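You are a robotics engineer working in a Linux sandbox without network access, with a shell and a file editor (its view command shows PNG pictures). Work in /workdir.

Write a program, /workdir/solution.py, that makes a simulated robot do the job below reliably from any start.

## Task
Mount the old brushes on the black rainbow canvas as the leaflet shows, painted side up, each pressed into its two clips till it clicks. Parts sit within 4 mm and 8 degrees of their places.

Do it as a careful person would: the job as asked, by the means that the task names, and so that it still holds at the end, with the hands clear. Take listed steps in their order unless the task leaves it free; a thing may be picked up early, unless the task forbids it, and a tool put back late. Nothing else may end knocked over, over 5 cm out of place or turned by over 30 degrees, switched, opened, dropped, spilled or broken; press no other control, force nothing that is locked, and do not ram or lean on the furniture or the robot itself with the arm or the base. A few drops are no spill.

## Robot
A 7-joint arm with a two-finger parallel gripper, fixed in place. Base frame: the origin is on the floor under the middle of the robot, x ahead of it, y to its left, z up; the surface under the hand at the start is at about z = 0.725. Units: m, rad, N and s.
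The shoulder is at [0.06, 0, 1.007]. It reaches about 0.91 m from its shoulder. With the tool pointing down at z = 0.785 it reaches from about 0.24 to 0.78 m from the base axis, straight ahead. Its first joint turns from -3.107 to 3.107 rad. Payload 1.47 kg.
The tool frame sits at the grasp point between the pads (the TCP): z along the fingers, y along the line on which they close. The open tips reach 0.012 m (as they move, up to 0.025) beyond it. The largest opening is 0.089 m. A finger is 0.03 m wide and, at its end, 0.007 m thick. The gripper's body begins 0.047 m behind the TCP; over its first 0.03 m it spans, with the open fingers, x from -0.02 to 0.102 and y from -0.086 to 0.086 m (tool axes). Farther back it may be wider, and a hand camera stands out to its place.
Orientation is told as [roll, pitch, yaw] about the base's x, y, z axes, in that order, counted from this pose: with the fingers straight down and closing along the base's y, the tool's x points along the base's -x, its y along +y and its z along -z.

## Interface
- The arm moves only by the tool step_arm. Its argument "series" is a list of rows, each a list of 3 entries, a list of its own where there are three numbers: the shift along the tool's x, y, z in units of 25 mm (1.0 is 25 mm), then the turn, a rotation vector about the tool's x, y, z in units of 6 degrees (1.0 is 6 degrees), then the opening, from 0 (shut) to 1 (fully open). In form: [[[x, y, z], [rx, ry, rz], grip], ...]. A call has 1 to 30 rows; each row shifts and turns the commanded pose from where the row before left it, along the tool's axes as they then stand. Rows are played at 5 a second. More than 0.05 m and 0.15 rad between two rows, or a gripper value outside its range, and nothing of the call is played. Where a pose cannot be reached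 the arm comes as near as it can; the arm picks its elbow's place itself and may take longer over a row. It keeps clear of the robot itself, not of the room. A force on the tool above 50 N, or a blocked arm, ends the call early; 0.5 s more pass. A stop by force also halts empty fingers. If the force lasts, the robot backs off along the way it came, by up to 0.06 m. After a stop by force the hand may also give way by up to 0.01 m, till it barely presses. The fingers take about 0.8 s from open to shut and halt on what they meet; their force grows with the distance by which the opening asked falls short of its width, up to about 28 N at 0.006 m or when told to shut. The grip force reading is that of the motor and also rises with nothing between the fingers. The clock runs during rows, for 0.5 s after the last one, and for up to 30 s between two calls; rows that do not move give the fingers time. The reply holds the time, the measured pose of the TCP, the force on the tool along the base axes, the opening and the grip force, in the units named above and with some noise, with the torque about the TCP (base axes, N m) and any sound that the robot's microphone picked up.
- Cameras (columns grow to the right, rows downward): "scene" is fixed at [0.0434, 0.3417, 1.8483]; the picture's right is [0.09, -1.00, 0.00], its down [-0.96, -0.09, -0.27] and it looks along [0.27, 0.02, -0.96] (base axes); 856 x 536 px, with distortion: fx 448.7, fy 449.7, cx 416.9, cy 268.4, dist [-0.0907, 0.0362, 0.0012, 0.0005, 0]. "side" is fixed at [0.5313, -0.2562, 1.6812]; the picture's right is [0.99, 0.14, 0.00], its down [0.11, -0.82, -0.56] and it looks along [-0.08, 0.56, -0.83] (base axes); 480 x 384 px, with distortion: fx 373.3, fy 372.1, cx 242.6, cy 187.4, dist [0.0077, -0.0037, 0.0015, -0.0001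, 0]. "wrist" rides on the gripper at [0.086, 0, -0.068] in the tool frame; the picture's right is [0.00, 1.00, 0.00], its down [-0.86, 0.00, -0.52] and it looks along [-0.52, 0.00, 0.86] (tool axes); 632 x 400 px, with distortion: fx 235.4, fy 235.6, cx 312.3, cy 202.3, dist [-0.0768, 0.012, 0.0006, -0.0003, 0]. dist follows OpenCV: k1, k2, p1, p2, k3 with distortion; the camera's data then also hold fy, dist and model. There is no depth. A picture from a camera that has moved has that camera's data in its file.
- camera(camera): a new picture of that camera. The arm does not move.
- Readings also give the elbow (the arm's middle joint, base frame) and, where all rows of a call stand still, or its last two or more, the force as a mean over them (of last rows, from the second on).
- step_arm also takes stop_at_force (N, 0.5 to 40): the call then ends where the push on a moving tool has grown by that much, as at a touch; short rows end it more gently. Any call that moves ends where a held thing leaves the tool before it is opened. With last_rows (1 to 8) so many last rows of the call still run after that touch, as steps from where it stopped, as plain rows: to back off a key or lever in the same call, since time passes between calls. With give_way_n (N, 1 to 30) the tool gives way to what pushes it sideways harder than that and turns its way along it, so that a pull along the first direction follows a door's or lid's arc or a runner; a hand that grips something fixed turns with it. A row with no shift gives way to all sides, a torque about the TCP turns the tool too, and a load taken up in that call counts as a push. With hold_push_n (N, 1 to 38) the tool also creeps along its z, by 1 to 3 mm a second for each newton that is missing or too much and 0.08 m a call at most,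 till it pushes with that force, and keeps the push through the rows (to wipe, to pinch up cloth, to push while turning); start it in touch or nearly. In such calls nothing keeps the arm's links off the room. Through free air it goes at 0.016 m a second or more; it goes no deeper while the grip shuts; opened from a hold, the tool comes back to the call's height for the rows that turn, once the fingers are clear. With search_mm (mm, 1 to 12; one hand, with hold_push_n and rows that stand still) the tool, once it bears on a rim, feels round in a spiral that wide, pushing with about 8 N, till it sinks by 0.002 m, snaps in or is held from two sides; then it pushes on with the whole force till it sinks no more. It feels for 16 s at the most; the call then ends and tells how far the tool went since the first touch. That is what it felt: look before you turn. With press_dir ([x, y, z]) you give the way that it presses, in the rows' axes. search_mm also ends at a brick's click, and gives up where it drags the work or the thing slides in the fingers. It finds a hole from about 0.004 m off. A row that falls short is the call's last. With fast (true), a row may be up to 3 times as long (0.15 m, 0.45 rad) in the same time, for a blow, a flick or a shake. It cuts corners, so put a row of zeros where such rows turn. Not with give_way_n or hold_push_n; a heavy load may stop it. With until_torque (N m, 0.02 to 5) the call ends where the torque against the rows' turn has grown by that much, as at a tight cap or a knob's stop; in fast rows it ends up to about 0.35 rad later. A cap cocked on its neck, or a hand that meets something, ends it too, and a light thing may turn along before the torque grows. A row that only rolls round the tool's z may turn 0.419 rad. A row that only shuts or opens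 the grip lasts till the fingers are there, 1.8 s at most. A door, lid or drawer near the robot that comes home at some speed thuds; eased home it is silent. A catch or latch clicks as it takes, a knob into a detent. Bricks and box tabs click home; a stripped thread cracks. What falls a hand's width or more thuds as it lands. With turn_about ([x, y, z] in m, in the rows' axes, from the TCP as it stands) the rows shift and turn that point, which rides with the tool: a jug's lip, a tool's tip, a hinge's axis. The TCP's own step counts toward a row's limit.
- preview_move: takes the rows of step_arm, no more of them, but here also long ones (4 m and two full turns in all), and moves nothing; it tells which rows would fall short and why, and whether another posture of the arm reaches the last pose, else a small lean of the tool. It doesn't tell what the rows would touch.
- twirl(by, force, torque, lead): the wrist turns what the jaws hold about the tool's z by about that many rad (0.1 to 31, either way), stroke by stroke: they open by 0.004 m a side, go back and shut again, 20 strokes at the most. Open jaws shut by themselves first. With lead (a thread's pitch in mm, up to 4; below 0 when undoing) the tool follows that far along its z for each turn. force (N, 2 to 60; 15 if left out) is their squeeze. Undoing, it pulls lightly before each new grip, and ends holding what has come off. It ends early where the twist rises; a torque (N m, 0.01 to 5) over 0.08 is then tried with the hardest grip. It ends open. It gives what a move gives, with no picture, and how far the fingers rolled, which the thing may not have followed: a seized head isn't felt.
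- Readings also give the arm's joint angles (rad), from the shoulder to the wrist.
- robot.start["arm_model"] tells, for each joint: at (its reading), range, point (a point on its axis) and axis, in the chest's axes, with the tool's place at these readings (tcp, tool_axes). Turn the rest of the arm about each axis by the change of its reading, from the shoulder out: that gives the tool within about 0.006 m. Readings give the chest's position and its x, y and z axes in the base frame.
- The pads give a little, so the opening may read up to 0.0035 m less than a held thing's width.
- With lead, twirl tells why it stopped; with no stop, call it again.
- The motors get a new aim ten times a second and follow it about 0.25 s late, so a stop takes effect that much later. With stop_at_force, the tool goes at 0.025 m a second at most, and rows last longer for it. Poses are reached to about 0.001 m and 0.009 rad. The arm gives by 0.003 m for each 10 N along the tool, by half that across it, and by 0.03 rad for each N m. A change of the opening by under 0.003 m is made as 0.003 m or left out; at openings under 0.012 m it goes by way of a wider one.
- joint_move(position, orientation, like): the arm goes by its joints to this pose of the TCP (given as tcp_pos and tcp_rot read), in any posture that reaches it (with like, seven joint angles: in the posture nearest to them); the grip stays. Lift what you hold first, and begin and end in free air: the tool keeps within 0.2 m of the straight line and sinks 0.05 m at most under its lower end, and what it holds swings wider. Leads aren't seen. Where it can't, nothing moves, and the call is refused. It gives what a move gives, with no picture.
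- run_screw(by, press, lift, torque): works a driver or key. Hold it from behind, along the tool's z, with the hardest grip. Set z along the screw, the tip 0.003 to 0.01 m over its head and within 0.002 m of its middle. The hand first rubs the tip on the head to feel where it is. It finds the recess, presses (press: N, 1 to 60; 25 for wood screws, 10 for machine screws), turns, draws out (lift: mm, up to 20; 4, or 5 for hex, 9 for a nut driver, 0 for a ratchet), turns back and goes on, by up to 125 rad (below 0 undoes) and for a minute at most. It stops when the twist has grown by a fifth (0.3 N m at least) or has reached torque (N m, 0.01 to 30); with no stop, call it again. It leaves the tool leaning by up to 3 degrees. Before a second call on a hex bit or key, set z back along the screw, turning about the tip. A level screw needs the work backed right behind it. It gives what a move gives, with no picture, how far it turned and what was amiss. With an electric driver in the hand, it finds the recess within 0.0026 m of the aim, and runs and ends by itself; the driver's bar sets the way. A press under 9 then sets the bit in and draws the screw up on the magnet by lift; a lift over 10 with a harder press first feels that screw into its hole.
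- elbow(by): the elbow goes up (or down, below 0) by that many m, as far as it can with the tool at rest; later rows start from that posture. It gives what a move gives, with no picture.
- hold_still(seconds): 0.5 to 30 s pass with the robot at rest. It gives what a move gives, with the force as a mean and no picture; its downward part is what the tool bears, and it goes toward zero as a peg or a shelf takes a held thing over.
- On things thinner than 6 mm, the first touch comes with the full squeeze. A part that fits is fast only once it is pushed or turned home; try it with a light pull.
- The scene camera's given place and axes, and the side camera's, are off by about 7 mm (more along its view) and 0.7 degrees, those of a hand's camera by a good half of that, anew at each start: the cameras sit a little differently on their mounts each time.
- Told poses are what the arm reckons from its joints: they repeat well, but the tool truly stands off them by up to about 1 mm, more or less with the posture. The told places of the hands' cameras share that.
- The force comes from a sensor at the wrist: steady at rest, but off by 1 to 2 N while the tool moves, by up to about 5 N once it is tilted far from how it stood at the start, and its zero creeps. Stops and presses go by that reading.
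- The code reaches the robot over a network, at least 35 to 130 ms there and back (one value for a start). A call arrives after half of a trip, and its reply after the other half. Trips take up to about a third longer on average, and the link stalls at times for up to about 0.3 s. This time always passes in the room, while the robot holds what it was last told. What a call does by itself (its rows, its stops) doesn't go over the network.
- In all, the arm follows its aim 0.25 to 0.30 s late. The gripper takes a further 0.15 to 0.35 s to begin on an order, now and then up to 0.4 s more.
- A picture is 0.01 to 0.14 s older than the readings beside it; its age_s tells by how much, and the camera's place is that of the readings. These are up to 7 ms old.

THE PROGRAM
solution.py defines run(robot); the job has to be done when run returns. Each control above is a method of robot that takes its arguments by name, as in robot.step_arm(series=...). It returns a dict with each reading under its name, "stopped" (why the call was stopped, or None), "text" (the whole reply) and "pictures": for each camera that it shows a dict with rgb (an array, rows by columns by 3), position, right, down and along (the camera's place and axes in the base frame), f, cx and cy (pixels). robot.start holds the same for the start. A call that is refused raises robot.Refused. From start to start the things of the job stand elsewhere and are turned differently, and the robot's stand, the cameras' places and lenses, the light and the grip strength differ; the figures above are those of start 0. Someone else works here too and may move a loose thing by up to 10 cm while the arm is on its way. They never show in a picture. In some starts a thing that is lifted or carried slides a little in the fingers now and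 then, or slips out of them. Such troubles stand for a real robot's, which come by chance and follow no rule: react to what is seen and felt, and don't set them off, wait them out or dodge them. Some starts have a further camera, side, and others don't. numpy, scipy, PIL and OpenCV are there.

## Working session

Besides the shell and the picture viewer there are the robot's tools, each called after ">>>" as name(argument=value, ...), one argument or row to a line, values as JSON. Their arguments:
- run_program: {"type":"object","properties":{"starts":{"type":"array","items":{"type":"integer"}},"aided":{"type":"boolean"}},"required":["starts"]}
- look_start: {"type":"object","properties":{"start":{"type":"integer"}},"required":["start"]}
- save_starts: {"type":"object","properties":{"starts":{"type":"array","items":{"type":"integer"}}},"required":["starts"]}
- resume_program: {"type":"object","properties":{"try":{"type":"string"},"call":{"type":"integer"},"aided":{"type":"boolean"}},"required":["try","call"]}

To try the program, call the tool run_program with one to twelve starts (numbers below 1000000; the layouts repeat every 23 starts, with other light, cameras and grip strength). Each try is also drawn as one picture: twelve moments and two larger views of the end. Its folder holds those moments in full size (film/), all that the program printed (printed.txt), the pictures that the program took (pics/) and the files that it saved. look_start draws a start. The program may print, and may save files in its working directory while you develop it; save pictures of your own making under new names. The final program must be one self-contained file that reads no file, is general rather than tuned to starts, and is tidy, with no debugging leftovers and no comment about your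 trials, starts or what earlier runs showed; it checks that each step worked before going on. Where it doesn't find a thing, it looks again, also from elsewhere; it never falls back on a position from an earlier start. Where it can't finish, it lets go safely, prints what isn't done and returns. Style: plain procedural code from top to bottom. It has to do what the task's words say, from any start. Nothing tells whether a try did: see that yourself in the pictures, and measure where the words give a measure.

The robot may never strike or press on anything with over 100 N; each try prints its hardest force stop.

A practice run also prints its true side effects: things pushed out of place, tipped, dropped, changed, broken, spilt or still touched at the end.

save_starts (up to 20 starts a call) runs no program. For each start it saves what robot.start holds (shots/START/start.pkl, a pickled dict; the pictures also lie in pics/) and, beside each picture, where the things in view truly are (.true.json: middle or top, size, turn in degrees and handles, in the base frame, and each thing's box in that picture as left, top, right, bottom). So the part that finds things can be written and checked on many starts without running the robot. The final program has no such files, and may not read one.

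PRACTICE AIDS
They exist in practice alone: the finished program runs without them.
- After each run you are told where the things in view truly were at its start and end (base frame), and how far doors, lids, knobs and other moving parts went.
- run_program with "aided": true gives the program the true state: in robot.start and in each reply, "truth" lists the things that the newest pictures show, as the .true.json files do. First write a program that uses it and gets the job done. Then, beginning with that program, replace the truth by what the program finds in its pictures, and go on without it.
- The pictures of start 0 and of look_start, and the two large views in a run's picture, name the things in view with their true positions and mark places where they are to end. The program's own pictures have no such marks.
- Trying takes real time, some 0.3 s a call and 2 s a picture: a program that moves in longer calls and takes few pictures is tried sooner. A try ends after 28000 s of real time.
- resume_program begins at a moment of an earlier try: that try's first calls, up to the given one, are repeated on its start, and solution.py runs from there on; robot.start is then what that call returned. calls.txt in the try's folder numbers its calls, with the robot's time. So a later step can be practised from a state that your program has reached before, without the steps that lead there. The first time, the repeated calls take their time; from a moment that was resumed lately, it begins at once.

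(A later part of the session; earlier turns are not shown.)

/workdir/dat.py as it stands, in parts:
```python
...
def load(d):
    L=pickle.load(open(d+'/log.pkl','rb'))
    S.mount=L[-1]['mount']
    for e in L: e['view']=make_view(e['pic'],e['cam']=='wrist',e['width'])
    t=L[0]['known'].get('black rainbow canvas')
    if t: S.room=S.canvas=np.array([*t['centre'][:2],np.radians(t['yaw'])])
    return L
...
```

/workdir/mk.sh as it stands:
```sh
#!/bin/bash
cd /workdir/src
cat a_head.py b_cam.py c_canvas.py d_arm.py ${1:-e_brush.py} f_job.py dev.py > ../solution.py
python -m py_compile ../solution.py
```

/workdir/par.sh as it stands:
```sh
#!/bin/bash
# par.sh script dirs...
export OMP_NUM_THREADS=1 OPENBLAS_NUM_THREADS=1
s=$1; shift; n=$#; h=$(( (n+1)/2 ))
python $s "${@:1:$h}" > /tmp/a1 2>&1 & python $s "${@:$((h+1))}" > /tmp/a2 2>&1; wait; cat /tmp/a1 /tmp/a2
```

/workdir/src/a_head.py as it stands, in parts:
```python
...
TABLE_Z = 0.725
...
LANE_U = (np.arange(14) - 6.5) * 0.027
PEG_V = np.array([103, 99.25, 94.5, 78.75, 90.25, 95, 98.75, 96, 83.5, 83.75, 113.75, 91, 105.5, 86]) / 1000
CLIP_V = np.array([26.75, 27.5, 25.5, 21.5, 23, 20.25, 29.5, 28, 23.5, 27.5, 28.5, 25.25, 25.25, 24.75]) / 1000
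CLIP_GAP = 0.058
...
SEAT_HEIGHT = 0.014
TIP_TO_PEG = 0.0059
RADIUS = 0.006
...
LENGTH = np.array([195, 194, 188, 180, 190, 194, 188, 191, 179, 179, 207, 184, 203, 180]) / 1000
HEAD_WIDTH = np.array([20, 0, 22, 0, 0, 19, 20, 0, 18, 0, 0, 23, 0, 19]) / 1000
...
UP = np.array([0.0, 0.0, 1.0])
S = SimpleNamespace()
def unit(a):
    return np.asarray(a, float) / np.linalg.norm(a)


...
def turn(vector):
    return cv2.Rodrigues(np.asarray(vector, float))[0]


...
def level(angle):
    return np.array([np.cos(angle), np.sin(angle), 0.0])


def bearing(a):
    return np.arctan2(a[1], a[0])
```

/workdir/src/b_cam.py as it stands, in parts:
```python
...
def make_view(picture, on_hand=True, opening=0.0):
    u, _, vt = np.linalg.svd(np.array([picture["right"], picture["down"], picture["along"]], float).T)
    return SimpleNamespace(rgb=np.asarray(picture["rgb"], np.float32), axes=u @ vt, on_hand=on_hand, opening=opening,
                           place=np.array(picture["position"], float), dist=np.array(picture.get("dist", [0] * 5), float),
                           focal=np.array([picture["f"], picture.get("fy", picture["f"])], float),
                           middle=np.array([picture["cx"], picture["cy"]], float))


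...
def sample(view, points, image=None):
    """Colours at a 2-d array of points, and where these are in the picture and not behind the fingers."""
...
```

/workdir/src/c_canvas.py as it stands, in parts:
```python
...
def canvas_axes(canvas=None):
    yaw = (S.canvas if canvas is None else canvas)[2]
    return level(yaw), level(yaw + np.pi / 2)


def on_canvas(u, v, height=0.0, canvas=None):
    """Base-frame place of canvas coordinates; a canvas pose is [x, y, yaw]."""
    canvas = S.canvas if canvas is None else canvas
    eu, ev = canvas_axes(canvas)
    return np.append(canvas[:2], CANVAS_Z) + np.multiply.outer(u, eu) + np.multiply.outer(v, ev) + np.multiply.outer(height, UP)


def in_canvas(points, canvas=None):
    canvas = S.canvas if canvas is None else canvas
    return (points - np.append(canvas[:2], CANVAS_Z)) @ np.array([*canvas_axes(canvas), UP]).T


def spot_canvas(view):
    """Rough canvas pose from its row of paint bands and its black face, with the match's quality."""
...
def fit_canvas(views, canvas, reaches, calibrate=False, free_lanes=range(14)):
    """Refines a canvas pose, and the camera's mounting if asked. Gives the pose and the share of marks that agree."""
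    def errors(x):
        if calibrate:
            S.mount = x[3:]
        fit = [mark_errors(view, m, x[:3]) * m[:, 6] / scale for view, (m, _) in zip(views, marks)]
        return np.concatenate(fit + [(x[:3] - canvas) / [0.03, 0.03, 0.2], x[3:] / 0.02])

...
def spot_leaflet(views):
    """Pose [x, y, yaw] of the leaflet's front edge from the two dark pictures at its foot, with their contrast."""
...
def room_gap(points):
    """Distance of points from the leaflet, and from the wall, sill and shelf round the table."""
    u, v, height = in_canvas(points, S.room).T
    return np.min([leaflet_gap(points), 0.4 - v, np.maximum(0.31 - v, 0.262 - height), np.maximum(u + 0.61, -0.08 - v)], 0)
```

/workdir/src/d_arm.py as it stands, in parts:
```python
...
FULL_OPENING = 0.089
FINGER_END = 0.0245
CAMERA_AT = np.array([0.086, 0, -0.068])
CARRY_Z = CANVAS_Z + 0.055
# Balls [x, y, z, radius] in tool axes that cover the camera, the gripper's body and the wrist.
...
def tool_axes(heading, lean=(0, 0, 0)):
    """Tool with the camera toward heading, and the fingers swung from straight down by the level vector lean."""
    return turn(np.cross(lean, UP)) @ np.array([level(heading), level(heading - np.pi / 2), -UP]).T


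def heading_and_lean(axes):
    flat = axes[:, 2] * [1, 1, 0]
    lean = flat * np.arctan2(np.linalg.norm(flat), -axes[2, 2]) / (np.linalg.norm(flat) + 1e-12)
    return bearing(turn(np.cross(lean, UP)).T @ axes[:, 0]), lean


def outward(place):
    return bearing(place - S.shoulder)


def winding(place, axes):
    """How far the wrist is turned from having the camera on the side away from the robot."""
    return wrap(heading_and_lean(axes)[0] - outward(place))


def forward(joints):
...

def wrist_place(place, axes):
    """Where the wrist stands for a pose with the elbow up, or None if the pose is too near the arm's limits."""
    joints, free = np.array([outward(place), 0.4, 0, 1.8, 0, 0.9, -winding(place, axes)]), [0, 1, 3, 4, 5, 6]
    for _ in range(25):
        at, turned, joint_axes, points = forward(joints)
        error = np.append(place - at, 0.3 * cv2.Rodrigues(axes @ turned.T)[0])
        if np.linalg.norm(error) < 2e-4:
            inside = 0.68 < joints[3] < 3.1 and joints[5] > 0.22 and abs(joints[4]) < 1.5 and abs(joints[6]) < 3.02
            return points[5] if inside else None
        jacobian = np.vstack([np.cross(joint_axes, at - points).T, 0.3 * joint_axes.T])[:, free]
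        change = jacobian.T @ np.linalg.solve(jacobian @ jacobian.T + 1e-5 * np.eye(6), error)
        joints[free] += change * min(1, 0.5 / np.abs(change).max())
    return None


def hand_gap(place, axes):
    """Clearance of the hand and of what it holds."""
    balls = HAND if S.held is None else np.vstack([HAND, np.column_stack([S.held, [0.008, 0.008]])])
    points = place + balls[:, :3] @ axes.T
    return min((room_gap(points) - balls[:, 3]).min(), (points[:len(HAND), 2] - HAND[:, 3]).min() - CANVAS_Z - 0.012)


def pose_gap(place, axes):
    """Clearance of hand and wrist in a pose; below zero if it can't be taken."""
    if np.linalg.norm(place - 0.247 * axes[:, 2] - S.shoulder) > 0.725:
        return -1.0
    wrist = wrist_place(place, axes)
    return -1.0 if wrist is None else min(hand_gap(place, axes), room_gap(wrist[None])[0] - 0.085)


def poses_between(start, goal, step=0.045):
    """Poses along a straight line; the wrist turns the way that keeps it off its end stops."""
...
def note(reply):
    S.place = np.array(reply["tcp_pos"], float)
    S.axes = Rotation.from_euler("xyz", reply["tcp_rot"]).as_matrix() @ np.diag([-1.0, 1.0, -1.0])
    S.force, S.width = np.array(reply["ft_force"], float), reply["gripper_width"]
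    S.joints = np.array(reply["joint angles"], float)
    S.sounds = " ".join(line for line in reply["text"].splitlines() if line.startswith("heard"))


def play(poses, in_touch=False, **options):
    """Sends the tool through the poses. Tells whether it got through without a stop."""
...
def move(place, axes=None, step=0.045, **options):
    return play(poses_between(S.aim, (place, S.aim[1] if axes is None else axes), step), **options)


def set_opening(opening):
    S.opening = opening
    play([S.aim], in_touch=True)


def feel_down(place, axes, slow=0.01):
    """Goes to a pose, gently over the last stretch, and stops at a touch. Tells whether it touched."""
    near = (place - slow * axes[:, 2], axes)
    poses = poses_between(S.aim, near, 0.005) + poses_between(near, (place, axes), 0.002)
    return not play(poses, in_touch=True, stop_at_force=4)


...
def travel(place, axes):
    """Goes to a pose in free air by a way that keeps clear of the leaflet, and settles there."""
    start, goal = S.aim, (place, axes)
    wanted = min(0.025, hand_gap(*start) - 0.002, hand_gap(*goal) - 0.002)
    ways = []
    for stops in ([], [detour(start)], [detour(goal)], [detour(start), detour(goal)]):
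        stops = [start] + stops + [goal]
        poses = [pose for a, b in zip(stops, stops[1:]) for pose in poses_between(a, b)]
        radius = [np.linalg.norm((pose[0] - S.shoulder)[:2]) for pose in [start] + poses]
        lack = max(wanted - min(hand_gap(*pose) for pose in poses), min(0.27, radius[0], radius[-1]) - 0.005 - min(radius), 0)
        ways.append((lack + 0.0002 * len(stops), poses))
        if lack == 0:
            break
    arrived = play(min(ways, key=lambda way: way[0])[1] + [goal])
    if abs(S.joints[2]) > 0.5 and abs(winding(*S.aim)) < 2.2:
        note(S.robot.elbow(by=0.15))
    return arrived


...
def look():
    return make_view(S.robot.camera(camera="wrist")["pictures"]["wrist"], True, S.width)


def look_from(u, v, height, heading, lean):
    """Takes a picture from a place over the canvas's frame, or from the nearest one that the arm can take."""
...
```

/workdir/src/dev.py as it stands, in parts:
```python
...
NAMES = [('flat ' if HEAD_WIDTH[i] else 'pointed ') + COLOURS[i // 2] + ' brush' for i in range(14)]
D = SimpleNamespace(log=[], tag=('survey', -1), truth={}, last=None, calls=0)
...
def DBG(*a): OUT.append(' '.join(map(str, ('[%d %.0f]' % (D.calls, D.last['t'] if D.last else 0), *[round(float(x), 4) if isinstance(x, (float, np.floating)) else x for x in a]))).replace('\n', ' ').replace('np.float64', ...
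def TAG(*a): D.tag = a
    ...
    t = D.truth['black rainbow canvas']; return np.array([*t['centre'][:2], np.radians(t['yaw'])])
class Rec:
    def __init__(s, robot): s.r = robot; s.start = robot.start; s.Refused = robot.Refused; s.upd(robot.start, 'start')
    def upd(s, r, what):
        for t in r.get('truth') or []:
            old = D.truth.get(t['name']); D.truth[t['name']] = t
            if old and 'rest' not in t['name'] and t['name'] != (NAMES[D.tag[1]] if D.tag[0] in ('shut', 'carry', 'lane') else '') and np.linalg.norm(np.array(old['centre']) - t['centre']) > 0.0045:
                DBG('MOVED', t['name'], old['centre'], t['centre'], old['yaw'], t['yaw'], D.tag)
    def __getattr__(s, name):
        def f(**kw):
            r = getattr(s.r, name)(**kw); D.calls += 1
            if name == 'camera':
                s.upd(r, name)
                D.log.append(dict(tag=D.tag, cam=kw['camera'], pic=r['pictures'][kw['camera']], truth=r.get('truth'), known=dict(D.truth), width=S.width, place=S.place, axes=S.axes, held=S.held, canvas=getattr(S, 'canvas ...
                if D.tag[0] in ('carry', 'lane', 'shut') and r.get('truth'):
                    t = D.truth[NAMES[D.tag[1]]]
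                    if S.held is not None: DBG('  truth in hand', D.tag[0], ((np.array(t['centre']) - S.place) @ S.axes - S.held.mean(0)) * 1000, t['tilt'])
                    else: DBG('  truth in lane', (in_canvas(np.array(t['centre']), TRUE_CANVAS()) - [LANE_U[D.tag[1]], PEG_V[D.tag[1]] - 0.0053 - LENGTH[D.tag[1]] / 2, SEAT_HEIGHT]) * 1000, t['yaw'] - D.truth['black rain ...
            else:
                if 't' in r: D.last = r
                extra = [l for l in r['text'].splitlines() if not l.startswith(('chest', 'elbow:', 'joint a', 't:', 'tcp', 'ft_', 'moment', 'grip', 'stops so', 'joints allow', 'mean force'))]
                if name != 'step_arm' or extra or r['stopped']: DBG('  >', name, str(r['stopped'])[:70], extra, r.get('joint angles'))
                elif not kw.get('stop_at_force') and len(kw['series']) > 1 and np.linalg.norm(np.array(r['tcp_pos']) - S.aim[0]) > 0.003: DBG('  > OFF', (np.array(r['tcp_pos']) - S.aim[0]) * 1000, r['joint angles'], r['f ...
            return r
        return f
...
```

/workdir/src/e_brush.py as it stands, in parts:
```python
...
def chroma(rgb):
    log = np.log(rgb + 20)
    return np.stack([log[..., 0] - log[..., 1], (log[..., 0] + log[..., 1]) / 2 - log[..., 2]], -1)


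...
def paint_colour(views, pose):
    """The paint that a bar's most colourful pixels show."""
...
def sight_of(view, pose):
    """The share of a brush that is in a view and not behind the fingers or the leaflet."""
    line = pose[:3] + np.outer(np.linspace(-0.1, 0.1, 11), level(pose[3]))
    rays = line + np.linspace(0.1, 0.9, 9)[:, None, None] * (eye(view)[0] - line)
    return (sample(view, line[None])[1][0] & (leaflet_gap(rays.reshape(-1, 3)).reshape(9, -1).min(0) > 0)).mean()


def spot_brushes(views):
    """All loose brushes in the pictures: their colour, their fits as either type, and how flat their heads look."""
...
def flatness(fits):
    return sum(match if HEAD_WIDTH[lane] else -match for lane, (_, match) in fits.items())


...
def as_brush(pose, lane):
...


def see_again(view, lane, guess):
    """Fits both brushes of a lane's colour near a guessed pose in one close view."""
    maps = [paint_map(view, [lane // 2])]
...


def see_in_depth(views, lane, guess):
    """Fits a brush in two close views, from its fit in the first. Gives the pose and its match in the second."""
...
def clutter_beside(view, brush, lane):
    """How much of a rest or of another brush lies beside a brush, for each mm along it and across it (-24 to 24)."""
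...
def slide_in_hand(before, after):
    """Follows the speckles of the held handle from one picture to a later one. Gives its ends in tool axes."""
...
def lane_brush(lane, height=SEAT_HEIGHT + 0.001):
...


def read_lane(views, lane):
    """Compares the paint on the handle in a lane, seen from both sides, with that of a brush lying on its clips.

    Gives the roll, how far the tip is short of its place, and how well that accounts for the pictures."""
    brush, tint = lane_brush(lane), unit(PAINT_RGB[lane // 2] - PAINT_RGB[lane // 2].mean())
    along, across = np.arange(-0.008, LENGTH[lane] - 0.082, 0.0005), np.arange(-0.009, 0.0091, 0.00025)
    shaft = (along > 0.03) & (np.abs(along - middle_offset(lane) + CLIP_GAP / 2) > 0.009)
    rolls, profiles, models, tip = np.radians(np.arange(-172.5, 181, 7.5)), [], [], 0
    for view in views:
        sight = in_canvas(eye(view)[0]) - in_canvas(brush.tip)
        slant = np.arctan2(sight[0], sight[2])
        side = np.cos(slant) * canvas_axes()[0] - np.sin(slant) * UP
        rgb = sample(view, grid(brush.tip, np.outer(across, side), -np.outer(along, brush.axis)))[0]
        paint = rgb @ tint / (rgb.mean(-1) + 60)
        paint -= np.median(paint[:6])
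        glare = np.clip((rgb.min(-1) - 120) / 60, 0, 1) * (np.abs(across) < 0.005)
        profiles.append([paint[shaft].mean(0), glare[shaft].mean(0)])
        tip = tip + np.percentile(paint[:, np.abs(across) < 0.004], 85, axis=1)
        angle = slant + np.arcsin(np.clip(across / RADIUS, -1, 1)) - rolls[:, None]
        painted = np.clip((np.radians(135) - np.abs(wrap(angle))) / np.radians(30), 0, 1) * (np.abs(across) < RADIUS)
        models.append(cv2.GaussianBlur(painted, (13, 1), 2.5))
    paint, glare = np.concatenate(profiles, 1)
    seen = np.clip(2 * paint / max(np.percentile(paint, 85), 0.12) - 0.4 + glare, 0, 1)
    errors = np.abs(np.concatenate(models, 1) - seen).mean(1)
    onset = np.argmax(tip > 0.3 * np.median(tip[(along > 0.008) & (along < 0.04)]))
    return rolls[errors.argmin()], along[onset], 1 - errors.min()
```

View /tmp/m1.png

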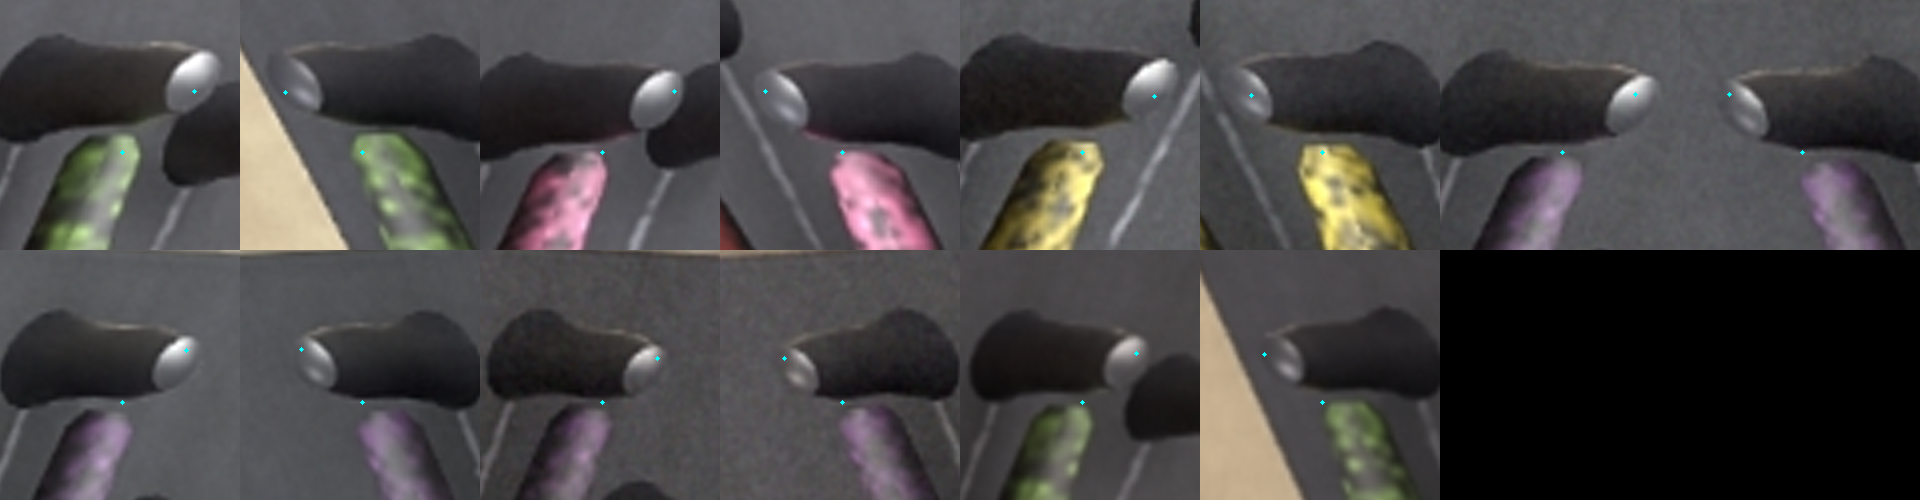

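```bash
cd /workdir; python - <<'EOF'
p='src/e_brush.py';s=open(p).read()
s=s.replace('''        tip = tip + np.percentile(paint[:, np.abs(across) < 0.004], 85, axis=1)
''','''        tip = tip + (rgb @ tint)[:, np.abs(across) < 0.003].mean(1)
''')
s=s.replace('''    onset = np.argmax(tip > 0.3 * np.median(tip[(along > 0.008) & (along < 0.04)]))
    return rolls[errors.argmin()], along[onset], 1 - errors.min()
''','''    tip = np.maximum(tip - np.median(tip[:6]), 0)
    rise = np.convolve(np.log(tip + 0.3 * np.median(tip[32:96]) + 5), [1, 1, 1, 1, 0, -1, -1, -1, -1], "valid")
    return rolls[errors.argmin()], along[4 + rise[:60].argmax()], 1 - errors.min()
''')
open(p,'w').write(s)

p='src/d_arm.py';s=open(p).read()
s=s.replace('''def wrist_place(place, axes):
    """Where the wrist stands for a pose with the elbow up, or None if the pose is too near the arm's limits."""''','''def plain_joints(place, axes):
    """Joint angles for a pose with the elbow up, or None if the pose is too near the arm's limits."""''')
s=s.replace("0.68 < joints[3]","0.62 < joints[3]").replace("return points[5] if inside else None","return joints if inside else None")
s=s.replace('''    if np.linalg.norm(place - 0.247 * axes[:, 2] - S.shoulder) > 0.725:
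        return -1.0
    wrist = wrist_place(place, axes)
    return -1.0 if wrist is None else min(hand_gap(place, axes), room_gap(wrist[None])[0] - 0.085)''','''    if np.linalg.norm(place - 0.247 * axes[:, 2] - S.shoulder) > 0.725:
        return -1.0
    joints = plain_joints(place, axes)
    return -1.0 if joints is None else min(hand_gap(place, axes), room_gap(forward(joints)[3][5:6])[0] - 0.085)''')
s=s.replace('''    arrived = play(min(ways, key=lambda way: way[0])[1] + [goal])
    if abs(S.joints[2]) > 0.5 and abs(winding(*S.aim)) < 2.2:
        note(S.robot.elbow(by=0.15))
    return arrived
''','''    return play(min(ways, key=lambda way: way[0])[1] + [goal])


def straighten_arm():
    """Swings the elbow back over the hand, which must stand high in free air."""
    joints = plain_joints(*S.aim)
    if joints is not None and abs(S.joints[2]) > 0.3:
        orientation = Rotation.from_matrix(S.aim[1] @ np.diag([-1.0, 1.0, -1.0])).as_euler("xyz")
        try:
            note(S.robot.joint_move(position=S.aim[0].tolist(), orientation=orientation.tolist(), like=joints.tolist()))
        except S.robot.Refused:
            note(S.robot.elbow(by=0.3))
        S.aim = (S.place, S.axes)


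def go_home():
    """Parks the hand high above the table's front, with the arm in its plain posture."""
    heading = outward(on_canvas(0, 0, canvas=S.room))
    travel(S.shoulder * [1, 1, 0] + 0.38 * level(heading) + 1.05 * UP, tool_axes(heading))
    straighten_arm()
''')
s=s.replace('''    return make_view(S.robot.camera(camera="wrist")["pictures"]["wrist"], True, S.width)
''','''    view = make_view(S.robot.camera(camera="wrist")["pictures"]["wrist"], True, S.width)
    view.tool = (S.place, S.axes)
    return view


def view_from(place, axes):
    """The geometry of the view that the hand camera would have in a pose, with the fingers shut."""
    return SimpleNamespace(**{**vars(S.first_view), "place": place + axes @ CAMERA_AT, "axes": axes @ CAMERA_AXES, "opening": 0.0})
''')
s=s.replace('''CARRY_Z =''','''CAMERA_AXES = np.array([[0, 1, 0], [-0.857, 0, -0.515], [-0.515, 0, 0.857]]).T
CARRY_Z =''')
open(p,'w').write(s)
EOF
cat > src/f_job.py <<'EOF'
# ---------------------------------------------------------------- getting to know the table

# Camera places for looking over the table: u, v, height, heading and lean in degrees, and the fingers' opening.
OVERVIEW = (0.0, 0.03, 0.37, 0, 13)
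SURVEY = [(-0.10, -0.02, 0.23, 75, 0, 0.016), (-0.35, -0.09, 0.31, 0, 20, FULL_OPENING), (-0.37, 0.11, 0.32, 0, 28, FULL_OPENING),
          (0.37, 0.11, 0.32, 0, 28, FULL_OPENING), (0.35, -0.09, 0.31, 0, 20, FULL_OPENING), (0.10, -0.02, 0.23, -75, 0, 0.016)]


def begin(robot):
    """Draws the arm in and brings it into its plain posture, elbow up and wrist unwound."""
    start = robot.start
    S.robot, S.mount, S.held, S.opening, S.mounted, S.loose = robot, np.zeros(6), None, 0.016, [], []
    S.model = {key: np.array(start["arm_model"][key], float) for key in ("at", "point", "axis", "tcp", "tool_axes")}
    S.model["axis"] /= np.linalg.norm(S.model["axis"], axis=1, keepdims=True)
    S.chest = np.array(start["chest position"], float)
    S.shoulder = S.chest + S.model["point"][1]
    S.first_view = make_view(start["pictures"]["wrist"])
    note(start)
    S.aim = (S.place, S.axes)
    inward = S.shoulder * [1, 1, 0] + 0.38 * level(outward(S.place)) + 1.08 * UP
    play([(S.place + t * (inward - S.place), S.axes) for t in np.linspace(0, 1, 11)[1:]])
    heading, unwind = heading_and_lean(S.axes)[0], S.joints[6]
    play([(inward, tool_axes(heading + t * unwind)) for t in np.linspace(0, 1, 23)[1:]])
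    straighten_arm()


def survey(overview, nudge=0.0):
    """Pictures of the whole table; a nudge shifts the camera's places, for a second look from elsewhere."""
    views = [overview]
    for u, v, height, heading, lean, opening in SURVEY:
        S.opening = opening
        views.append(look_from(u + nudge * np.sign(u), v - abs(nudge) / 2, height, heading, lean))
    return views


def list_loose(views):
    """Notes where the leaflet and the loose brushes are, and the colours of canvas and table in this light."""
    leaflet, contrast = spot_leaflet(views)
    if contrast > 0.3:
        S.leaflet = leaflet
    u, v = np.meshgrid(np.linspace(-0.2, 0.2, 41), np.linspace(0, 0.006, 4))
    S.cast = np.median(chroma(sample(views[0], on_canvas(u * 0.95, v + 0.116))[0]), (0, 1)) - np.float32([0, -0.035])
    S.table_tint = np.median(chroma(sample(views[0], on_canvas(u, v + 0.142, -0.018))[0]), (0, 1)) - S.cast
    S.loose = spot_brushes(views)
    DBG('leaflet', in_canvas(np.append(leaflet[:2], 0)), contrast, 'cast', S.cast, S.table_tint)
    DBG('loose', ' '.join('%d:%.2f/%.2f' % (b.colour, b.match, b.flatness) for b in sorted(S.loose, key=lambda b: b.colour)))


def find_canvas():
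    """Finds the canvas, learns how the hand camera sits, and looks over the table."""
    views = [make_view(picture, False) for name, picture in S.robot.start["pictures"].items() if name != "wrist"]
    first = outward(S.place)
    for swing in (0, -0.6, 0.6):
        heading = np.clip(first + swing, -0.9, 1.4)
        move(S.shoulder * [1, 1, 0] + 0.36 * level(heading) + 1.09 * UP, tool_axes(heading, 0.3 * level(heading)))
        guesses = sorted((spot_canvas(view) for view in views + [look()]), key=lambda guess: -guess[1])
        for guess, match in guesses[:2]:
            ahead = in_canvas(S.shoulder, guess)
            if match < 0.6 or not (-0.7 < ahead[1] < -0.2 and abs(ahead[0]) < 0.4):
                continue
            S.room, S.leaflet = guess, np.append(on_canvas(0, 0.15, canvas=guess)[:2], guess[2])
            overview = look_from(*OVERVIEW)
            S.canvas, match = spot_canvas(overview)
            S.canvas, share = fit_canvas([overview], S.canvas, [0.024, 0.016, 0.01])
            if match > 0.7 and np.linalg.norm(S.canvas[:2] - guess[:2]) < 0.15:
                S.room, S.leaflet = S.canvas, np.append(on_canvas(0, 0.15)[:2], S.canvas[2])
                views = survey(overview)
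                S.canvas, share = fit_canvas(views, S.canvas, [0.022, 0.016, 0.01, 0.006, 0.003, 0.003], True)
                DBG('canvas', S.canvas, share, S.mount * 1000)
                if share > 0.6:
                    S.room = S.canvas
                    list_loose(views)
                    return True
                S.mount = np.zeros(6)
        views = [make_view(S.robot.camera(camera="scene")["pictures"]["scene"], False)]
    return False


def follow_canvas(views, reaches=(0.005, 0.003)):
    """Follows the canvas in new pictures. Tells whether it is still about where it was."""
    free = [lane for lane in range(14) if lane not in S.mounted and lane != S.lane]
    canvas, share = fit_canvas(views, S.canvas, reaches, free_lanes=free)
    DBG('track', (canvas - S.canvas) * 1000, share)
    if share > 0.5:
        S.canvas = canvas
    return share > 0.5


def overview_canvas():
    """Takes a picture from high up and finds the canvas in it anew. Gives the picture."""
    S.opening = 0.016 if S.held is None else 0.0
    view = look_from(*OVERVIEW)
    if not follow_canvas([view]):
        S.canvas = fit_canvas([view], spot_canvas(view)[0], [0.024, 0.016, 0.01])[0]
        follow_canvas([view], (0.006, 0.004, 0.003))
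    return view


# ---------------------------------------------------------------- taking a brush

GRIP_DEPTH = 0.0045
WIDE, NARROW = 0.021, 0.017


def middle_offset(lane):
    """Distance from a seated brush's handle tip to the point midway between its clips."""
    return PEG_V[lane] - TIP_TO_PEG - CLIP_V[lane] + CLIP_GAP / 2


def grip_pose(brush, offset, pitch=0.0, roll=0.0):
    """Tool pose for a grip that far from the handle's tip, with the camera over the handle."""
    point = brush.tip - brush.axis * offset
    heading = bearing(brush.axis)
    axes = tool_axes(heading, np.arcsin(brush.axis[2]) * level(heading)) @ turn([roll, 0, 0]) @ turn([0, pitch, 0])
    wound = winding(point, axes)
    axes = axes @ turn([0, 0, wound - np.clip(wound, -2.96, 2.96)])
    place = point - (FINGER_END - GRIP_DEPTH + 0.012 * abs(np.sin(pitch))) * axes[:, 2]
    return place - max(TABLE_Z - lowest_finger(place, axes, 2 * RADIUS), 0) / -axes[2, 2] * axes[:, 2], axes


def lowest_finger(place, axes, opening):
    return place[2] + FINGER_END * axes[2, 2] - 0.015 * abs(axes[2, 0]) - (opening / 2 + 0.007) * abs(axes[2, 1])


def grip_sites(lane, clutter, tried):
    """Places for the fingers along a brush, with their costs. All of them miss the clips when the brush is laid."""
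    middle, sites = middle_offset(lane), []
    offsets = [(middle, 0), (middle - 0.008, 2), (middle + 0.008, 2), (middle + 0.051, 26 if HEAD_WIDTH[lane] else 14)]
    offsets += [(offset, 12 + 200 * (middle - 0.051 - offset)) for offset in np.arange(middle - 0.051, 0.014, -0.012)]
    for offset, cost in offsets:
        for aside, opening, extra in ((0, WIDE, 0), (0, NARROW, 3), (-0.0025, NARROW, 9), (0.0025, NARROW, 9)):
            blocked = 0
            if clutter is not None:
                across = np.abs(np.arange(-24, 25) * 0.001 - aside) - opening / 2
                rows = clutter[int(offset * 1000) + 4:int(offset * 1000) + 37]
                under = rows[:, (across > -0.0005) & (across < 0.008) & (np.abs(np.arange(-24, 25)) > 8)]
                blocked = np.sqrt(under.mean())
            again = sum(12 * (abs(offset - old.offset) < 0.02) + 12 * (offset == old.offset and aside == old.aside) for old in tried)
            sites.append(SimpleNamespace(offset=offset, aside=aside, opening=opening, blocked=blocked, cost=cost + extra + again))
    clearest = min(site.blocked for site in sites)
    for site in sites:
        site.cost += 120 * max(site.blocked - clearest - 0.12, 0)
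    return sorted(sites, key=lambda site: site.cost)


def plan_grip(brush, lane, clutter=None, tried=()):
    """The most upright grip that the arm can take with room to spare, or None."""
    leans = sorted((0.35 * abs(pitch) + 0.4 * abs(roll) + 0.06 * roll ** 2, pitch, roll)
                   for pitch in (0, 6, -6, 12, -12, 18, -18, 24) for roll in range(-26, 27, 2))
    best, best_lean = None, {}
    for site in grip_sites(lane, clutter, tried):
        if best and site.cost >= best.cost:
            break
        if site.offset not in best_lean:
            best_lean[site.offset] = (np.inf, 0, 0)
            for cost, pitch, roll in leans:
                if cost >= best_lean[site.offset][0]:
                    break
                place, axes = grip_pose(brush, site.offset, np.radians(pitch), np.radians(roll))
                gap = pose_gap(place, axes)
                gap = min(gap, pose_gap(place - 0.05 * axes[:, 2], axes)) if gap > 0 else gap
                cost += 1200 * max(0.02 - gap, 0)
                if gap > 0 and cost < best_lean[site.offset][0] and pose_gap(*grip_pose(lane_brush(lane), site.offset, np.radians(pitch))) > 0:
                    best_lean[site.offset] = (cost, np.radians(pitch), np.radians(roll))
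        cost, site.pitch, site.roll = best_lean[site.offset]
        site.cost += cost + 100 * abs(site.roll) * (site.opening == WIDE) * (brush.tip[2] < REST_Z - 0.006)
        if site.cost < (best.cost if best else np.inf):
            best = site
    return best


def look_across(pose, lane):
    """A close picture of a whole brush from one side, from a place with room for the hand."""
    options = []
    for spin, along in ((0, 0.08), (0.6, 0.06), (-0.6, 0.06), (1.57, 0), (-1.57, 0), (2.5, -0.06), (-2.5, -0.06), (3.14, -0.08)):
        for aside in (0.1, -0.1, 0.07, -0.07):
            for height, lean in ((0.17, 0), (0.17, 0.3), (0.22, 0), (0.22, 0.3), (0.2, 0.6)):
                axes = tool_axes(pose[3] + spin, lean * level(pose[3] + spin))
                place = pose[:3] + along * level(pose[3]) + aside * level(pose[3] + np.pi / 2) + height * UP - axes @ CAMERA_AT
                far = np.linalg.norm((place - S.shoulder)[:2])
                cost = 0.4 * abs(spin) + lean + 8 * height - 12 * abs(aside) + 2 * abs(far - 0.45) + 8 * (1 - sight_of(view_from(place, axes), pose))
                options.append((cost + (abs(winding(place, axes)) > 2.8), len(options), place, axes))
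    S.opening = 0.0
    for _, _, place, axes in sorted(options):
        if pose_gap(place, axes) > 0.025:
            travel(place, axes)
            TAG('side', lane)
            return look()
    return None


def look_down(brush, grip):
    """A picture of a brush from above its grip pose, with the camera as near over its tip as there is room."""
    place, axes = grip_pose(brush, grip.offset, grip.pitch, grip.roll)
    ahead = (brush.tip - place) @ axes[:, 0] - CAMERA_AT[0] + 0.004
    S.opening = 0.045
    for forth in (ahead, ahead - 0.015, ahead * 0.5, 0):
        spot = place + axes @ [forth, 0, -0.05]
        spot[2] = max(spot[2], place[2] + 0.045)
        if pose_gap(spot, axes) > 0.012 and abs(winding(spot, axes) - winding(place, axes)) < 1:
            break
    travel(spot, axes)
    return look()


def choose_brush(lane):
    """The loose brush that suits a lane best, or None."""
    sign = 1 if HEAD_WIDTH[lane] else -1
    same = [brush for brush in S.loose if brush.colour == lane // 2][:1 if lane ^ 1 in S.mounted else 2]
    best = max(same, key=lambda brush: sign * brush.flatness, default=None)
    return best if best and (len(same) == 2 or sign * best.flatness > (-0.12 if lane ^ 1 in S.mounted else 0.02)) else None


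def examine(found, lane):
    """Looks at a found brush from its side and from above. Gives its place and the clutter beside it, or None."""
    side = look_across(found.fits[lane][0], lane)
    if side is None:
        return None
    fits = see_again(side, lane, found.fits[lane][0])
    pose, match = fits[lane]
    DBG('side', match, flatness(fits), found.flatness, PERR(pose, lane))
    if max(fit[1] for fit in fits.values()) < 0.5 or paint_colour([side], pose) != lane // 2:
        return None
    found.fits, found.flatness = fits, found.flatness + flatness(fits) / 3
    grip = plan_grip(as_brush(pose, lane), lane)
    if grip is None or choose_brush(lane) is not found:
        return None
    TAG('hover', lane)
    above = look_down(as_brush(pose, lane), grip)
    pose, match = see_in_depth([side, above], lane, pose)
    DBG('hover', match, PERR(pose, lane))
    brush = as_brush(pose, lane)
    return (brush, clutter_beside(above, brush, lane)) if match > 0.45 else None


def close_on(brush, grip):
    """Feels its way down round a brush and shuts the fingers. Tells whether they hold something of its size."""
    place, axes = grip_pose(brush, grip.offset, grip.pitch, grip.roll)
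    place = place + grip.aside * level(bearing(brush.axis) - np.pi / 2)
    S.opening = grip.opening
    if not travel(place - 0.03 * axes[:, 2], axes):
        return False
    touched = feel_down(place, axes)
    short = (place - S.place) @ axes[:, 2]
    DBG('down', touched, 'short', short * 1000, 'low', (lowest_finger(S.place, S.axes, S.opening) - TABLE_Z) * 1000, 'err', (S.place - place) @ axes * 1000, S.force, S.joints)
    if short > 0.003:
        return False
    if lowest_finger(place, axes, grip.opening) < TABLE_Z + 0.0005:
        S.aim_down = place + 0.001 * axes[:, 2]
        play([(S.aim_down, axes)], in_touch=True)
    set_opening(0.0)
    DBG('shut', S.width, S.force, (S.place - place) @ axes * 1000)
    return 0.006 < S.width < 0.024


def take(brush, clutter, lane, tried):
    """Grips a brush where the fingers have room, and lifts it. Gives the grip, or None."""
    for _ in range(4):
        grip = plan_grip(brush, lane, clutter, tried)
        DBG('grip', grip)
        if grip is None:
            return None
        tried.append(grip)
        if close_on(brush, grip):
            S.held = (np.array([brush.tip, brush.tip - brush.axis * LENGTH[lane]]) - S.place) @ S.axes * [1, 0, 1]
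            TAG('shut', lane)
            grip.view = look()
            rise(max(CARRY_Z - brush.tip[2] + brush.axis[2] * grip.offset, 0.04))
            return grip if still_held() else None
        shut = S.opening == 0
        set_opening(grip.opening)
        rise(0.04)
        if shut:
            return None
    return None


def still_held():
    if S.width < 0.005:
        S.held = None
    return S.held is not None


# ---------------------------------------------------------------- mounting a brush

def hold_pose(brush, roll):
    """Tool pose that puts the held brush where the given one lies."""
    along = unit(S.held[0] - S.held[1])
    axes = tool_axes(bearing(brush.axis)) @ turn([roll, 0, 0]) @ turn([0, np.arctan2(along[2], along[0]), 0])
    return brush.tip - axes @ S.held[0], axes


def let_go():
    set_opening(max(S.width, 2 * RADIUS) + 0.0045)
    S.held = None
    rise(0.035)


def lay(lane, grip):
    """Carries the held brush to its lane, lays it on the lips of its clips and lets go. Tells whether it got there."""
    roll = np.clip(grip.roll / 2, -0.14, 0.14)
    for _ in range(3):
        place, axes = hold_pose(lane_brush(lane), roll)
        ahead = canvas_axes()[1]
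        spot = place + 0.05 * UP + (0.105 - (place + axes @ CAMERA_AT - on_canvas(0, 0)) @ ahead) * ahead
        travel(spot, axes @ turn([0, max(0.0, 0.14 - grip.pitch), 0]))
        if not still_held():
            return False
        TAG('carry', lane)
        view = look()
        if follow_canvas([view]):
            break
        overview_canvas()
    S.held = slide_in_hand(grip.view, view)
    place, axes = hold_pose(lane_brush(lane), roll)
    move(place - 0.02 * axes[:, 2], axes, 0.02)
    if not still_held():
        return False
    touched = feel_down(place, axes, 0.008)
    DBG('laid', touched, (S.place - place) @ axes * 1000, S.force, S.width, S.joints)
    let_go()
    return True


def inspect(lane):
    """Looks at a lane from both sides. Gives the brush's roll and how far it is short of its peg, or None if none lies there."""
    for _ in range(2):
        axes, views = tool_axes(S.canvas[2] + np.pi / 2, 0.2 * canvas_axes()[1]), []
        S.opening = 0.0
        for side in (-1, 1):
            travel(on_canvas(LANE_U[lane] + side * 0.125, PEG_V[lane], 0.135) - axes @ CAMERA_AT, axes)
            TAG('lane', lane)
            views.append(look())
        if follow_canvas(views):
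            roll, short, match = read_lane(views, lane)
            DBG('inspect', np.degrees(roll), short * 1000, match)
            return (roll, short) if match > 0.84 else None
        overview_canvas()
    return None


def regrip(lane, first_lean, last_lean, shift=0.0):
    """Takes the brush off its clips' lips, rolls it by leaning the hand, shifts it toward the peg and lays it back."""
    def pose(lean, lift=0.0, along=0.0):
        brush = lane_brush(lane, SEAT_HEIGHT + 0.001 + lift)
        return grip_pose(brush, middle_offset(lane) - along, 0.0, lean)

    start = -np.clip(shift, -0.007, 0.007)
    place, axes = pose(first_lean, along=start)
    S.opening = 0.0185
    travel(place - 0.03 * axes[:, 2], axes)
    feel_down(place, axes)
    if (place - S.place) @ axes[:, 2] < 0.003:
        set_opening(0.0)
    held = 0.009 < S.width < 0.0145
    DBG('regrip', first_lean, last_lean, shift, held, S.width, (S.place - place) @ axes * 1000)
    if held:
        play([pose(first_lean, 0.004, start)] + [pose(lean, 0.004, start + shift) for lean in np.linspace(first_lean, last_lean, 7)])
        feel_down(*pose(last_lean, 0.0, start + shift), 0.002)
    let_go()
    return held


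def set_right(lane, steps, shift):
    """Rolls the brush to the right by so many of its handle's eight faces, and shifts it toward the peg."""
    leans = [(0.0, 0.58)] * steps + [(0.0, 0.0)] if steps >= 0 else [(0.56, 0.0)] * -steps
    return all(regrip(lane, *pair, shift if k == 0 else 0.0) for k, pair in enumerate(leans))


def press(lane):
    """Presses the brush down between its clips with the shut fingertips. Tells whether it clicked."""
    axes = tool_axes(S.canvas[2] + np.pi / 2)
    top = on_canvas(LANE_U[lane], CLIP_V[lane] - CLIP_GAP / 2, SEAT_HEIGHT + 0.001 + RADIUS + FINGER_END)
    S.opening = 0.0
    travel(top + 0.02 * UP, axes)
    play(poses_between(S.aim, (top + 0.002 * UP, axes), 0.006) + [(top + 0.002 * UP, axes)] * 2)
    rest, aim, clicked, push = S.force, top + 0.002 * UP, False, np.zeros(3)
    while not clicked and push[2] < 41 and aim[2] > top[2] - 0.034 and S.place[2] > top[2] - 0.005:
        down = 0.005 if push[2] < 2 else 0.0025
        aim = aim - down * UP - 0.46 * min(down, max(top[2] - aim[2] + down, 0)) * level(outward(top)) + 0.0001 * push * [1, 1, 0]
        if not play([(aim, axes)], in_touch=True):
            break
        push, clicked = S.force - rest, heard_click()
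        DBG('  press', (aim - top) * 1000, (S.place - top) * 1000, push, S.sounds)
    play(poses_between(S.aim, (top + 0.002 * UP, axes), 0.008) + [(top + 0.03 * UP, axes)])
    DBG('pressed', clicked, heard_click(), push[2])
    return clicked or heard_click()


def heard_click():
    return "snap" in S.sounds or "click" in S.sounds


def seat(lane):
    """Sets the brush that lies in a lane right and presses it home. Tells whether it clicked."""
    corrections, presses, pressed = 0, 0, False
    while presses < 3 and corrections < 6:
        state = inspect(lane)
        if state is None:
            return False
        roll, short = state
        doubt = np.radians(10 if pressed else 27 if corrections < 2 else 55)
        steps = -int(np.sign(roll) * max(round(abs(roll) / (np.pi / 4)), 1)) if abs(roll) > doubt else 0
        if steps or pressed or abs(short) > 0.0017 + 0.0007 * corrections:
            corrections, pressed = corrections + 1, False
            if not set_right(lane, steps, short if abs(short) > 0.0007 else 0.0):
                return False
        elif press(lane):
            return True
        else:
            presses, pressed = presses + 1, True
    return False


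def mount(lane):
    """Fetches a lane's brush and mounts it. Looks over the table again whenever the brush isn't where it was seen."""
    S.lane, tried = lane, []
    for attempt in range(6):
        if abs(S.joints[2]) > 0.9:
            go_home()
        found = choose_brush(lane)
        sight = found and examine(found, lane)
        if found and not sight and choose_brush(lane) not in (found, None):
            continue
        grip = sight and take(*sight, lane, tried)
        if grip:
            S.loose.remove(found)
            tried = []
            if lay(lane, grip) and seat(lane):
                return True
        TAG('survey', lane)
        list_loose(survey(overview_canvas(), 0.03 * (attempt % 3 - 1) * (attempt > 0)))
    return False


def run(robot):
    begin(robot)
    DBG('begin', S.joints)
    if not find_canvas():
        print("Not done: the canvas was not found.")
        return
    for lane in LANES():
        if mount(lane):
            S.mounted.append(lane)
        DBG('LANE', lane, lane in S.mounted)
    TAG('end', -1)
    overview_canvas()
    go_home()
EOF
python - <<'EOF'
import pickle,numpy as np
p='/workdir/src/dev.py';s=open(p).read()
keys={}
for k in range(23):
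    st=pickle.load(open(f'/workdir/shots/{k}/start.pkl','rb'));keys[k]=[round(float(x),3) for x in st['tcp_pos'][:2]]
s=s.replace("class Rec:",'''KEYS = %s
TEST = {}
def LANES():
    k = min(KEYS, key=lambda k: np.linalg.norm(np.array(KEYS[k]) - S.robot.start['tcp_pos'][:2])); DBG('layout', k)
    return TEST.get(k, range(14))
def PERR(pose, lane):
    t = D.truth.get(NAMES[lane])
    if not t: return ''
    d = pose[:3] - t['centre']; h = level(pose[3])
    return 'err %%s z%%.4f p%%.1f t%%d' %% ((np.array([d @ h, d @ np.cross(UP, h), d[2]]) * 1000).round(1), pose[2], np.degrees(pose[4]), t['tilt'])
class Rec:'''%keys)
s=s.replace("D.tag[0] in ('shut', 'carry', 'lane') else","D.tag[0] in ('shut', 'carry', 'lane') or D.tag[1] > 0 and 0 else").replace(" or D.tag[1] > 0 and 0","")
open(p,'w').write(s)
print(keys)
EOF
sed -i 's/S.robot, S.mount, S.held, S.opening, S.mounted, S.loose = robot, np.zeros(6), None, 0.016, \[\], \[\]/S.robot, S.mount, S.held, S.opening, S.mounted, S.loose, S.lane = robot, np.zeros(6), None, 0.016, [], [], None/' src/f_job.py; ./mk.sh; ./par.sh v23.py runs/01[01]* | sed "s/'e0.7[0-9]', *//g; s/roll \[[^]]*\]//"; cat runs/009_start23/printed.txt | head -3; python -c "
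import pickle
for s in (23,24,32): print(open(f'runs/009_start{s}/calls.txt').read()[:10], pickle.load(open(f'runs/009_start{s}/log.pkl','rb'))[0].keys())"
```

```text
{0: [0.228, 0.464], 1: [0.468, -0.256], 2: [0.436, 0.249], 3: [0.043, 0.432], 4: [0.417, 0.333], 5: [0.389, 0.154], 6: [0.445, 0.054], 7: [0.432, 0.255], 8: [0.431, 0.03], 9: [0.436, -0.309], 10: [0.462, -0.03], 11: [0.05, 0.373], 12: [0.247, 0.422], 13: [0.377, 0.106], 14: [0.37, 0.128], 15: [0.213, 0.452], 16: [0.298, 0.321], 17: [0.413, 0.139], 18: [0.449, -0.113], 19: [0.532, -0.027], 20: [0.462, 0.269], 21: [0.427, 0.271], 22: [0.456, -0.08]}
start0  tip 0.10+-0.54 [-0.5  0.3 -0.  -0.8  0.4  0.1 -0.3  0.7  0.2 -0.8  0.3  1.1  0.6] q 0.94 ['9 T45 r-14 a0.5 q0.95', 'e0.75']
start13  tip -0.50+-2.29 [-0.  -8.5  0.1  0.6 -0.1  0.1  0.1  0.3 -0.3  0.5 -0.1 -0.4 -0.9  1.6] q 0.93 ['e0.76']
start1  tip -1.55+-2.25 [-0.2 -9.  -0.2  0.1 -1.1 -0.8 -1.1 -1.3 -2.3 -2.  -1.3 -0.8 -0.3] q 0.91 ['e0.75']
start16  tip -0.65+-2.49 [-0.8 -9.  -0.5 -0.3  0.8  0.5 -0.1 -0.3 -0.5  0.8 -0.3 -0.2  1.5] q 0.94 ['12 T90 r82 a0.4 q0.94', 'e0.76']
start17  tip 0.51+-0.69 [ 0.2  1.4  1.7  1.5  0.4 -0.3  0.2 -0.  -0.6  0.2  0.7  0.7] q 0.94 ['e0.76']
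start18  tip 0.06+-0.54 [-1.   0.2 -0.1 -0.6  0.1  0.3  0.4  0.5 -0.6  0.6  0.9] q 0.94 ['3 T27 r22 a0.0 q0.95', '8 T90 r-75 a-0.2 q0.94', 'e0.76']
start20  tip 0.76+-0.88 [ 2.7 -0.1  0.1  2.  -0.   0.7  0.9 -0.1  0.1  0.8  1.3] q 0.92 ['4 T45 r29 a2.0 q0.97', '9 T158 r37 a-0.4 q0.86', '13 T45 r-45 a1.3 q0.95']
start4  tip -2.04+-2.86 [ -2.7 -11.2  -0.4  -1.5  -0.9  -1.9  -0.9  -0.6  -1.5   0.1  -1.9  -1.1] q 0.93 ['12 T45 r-29 a-0.4 q0.95', 'e0.76']
start8  tip 0.00+-1.88 [ 3.3 -5.1  0.9 -0.8  1.8  0.3 -0.1 -0.9 -0.3 -0.8 -0.2  0.5  1.3] q 0.89 ['9 T122 r-22 a4.5 q0.90', 'e0.75']
start9  tip -0.74+-2.42 [ 0.7 -8.6 -0.5  0.2 -0.1 -0.8 -0.3 -0.  -0.6 -0.3  0.2  1.2] q 0.92 ['e0.75']Traceback (most recent call last):
  File "<string>", line 3, in <module>
    for s in (23,24,32): print(open(f'runs/009_start{s}/calls.txt').read()[:10], pickle.load(open(f'runs/009_start{s}/log.pkl','rb'))[0].keys())
                                                                                 ^^^^^^^^^^^^^^^^^^^^^^^^^^^^^^^^^^^^^^^^^^^^^^^^^^^^^^^^^^^^
AttributeError: 'tuple' object has no attribute 'keys'
```

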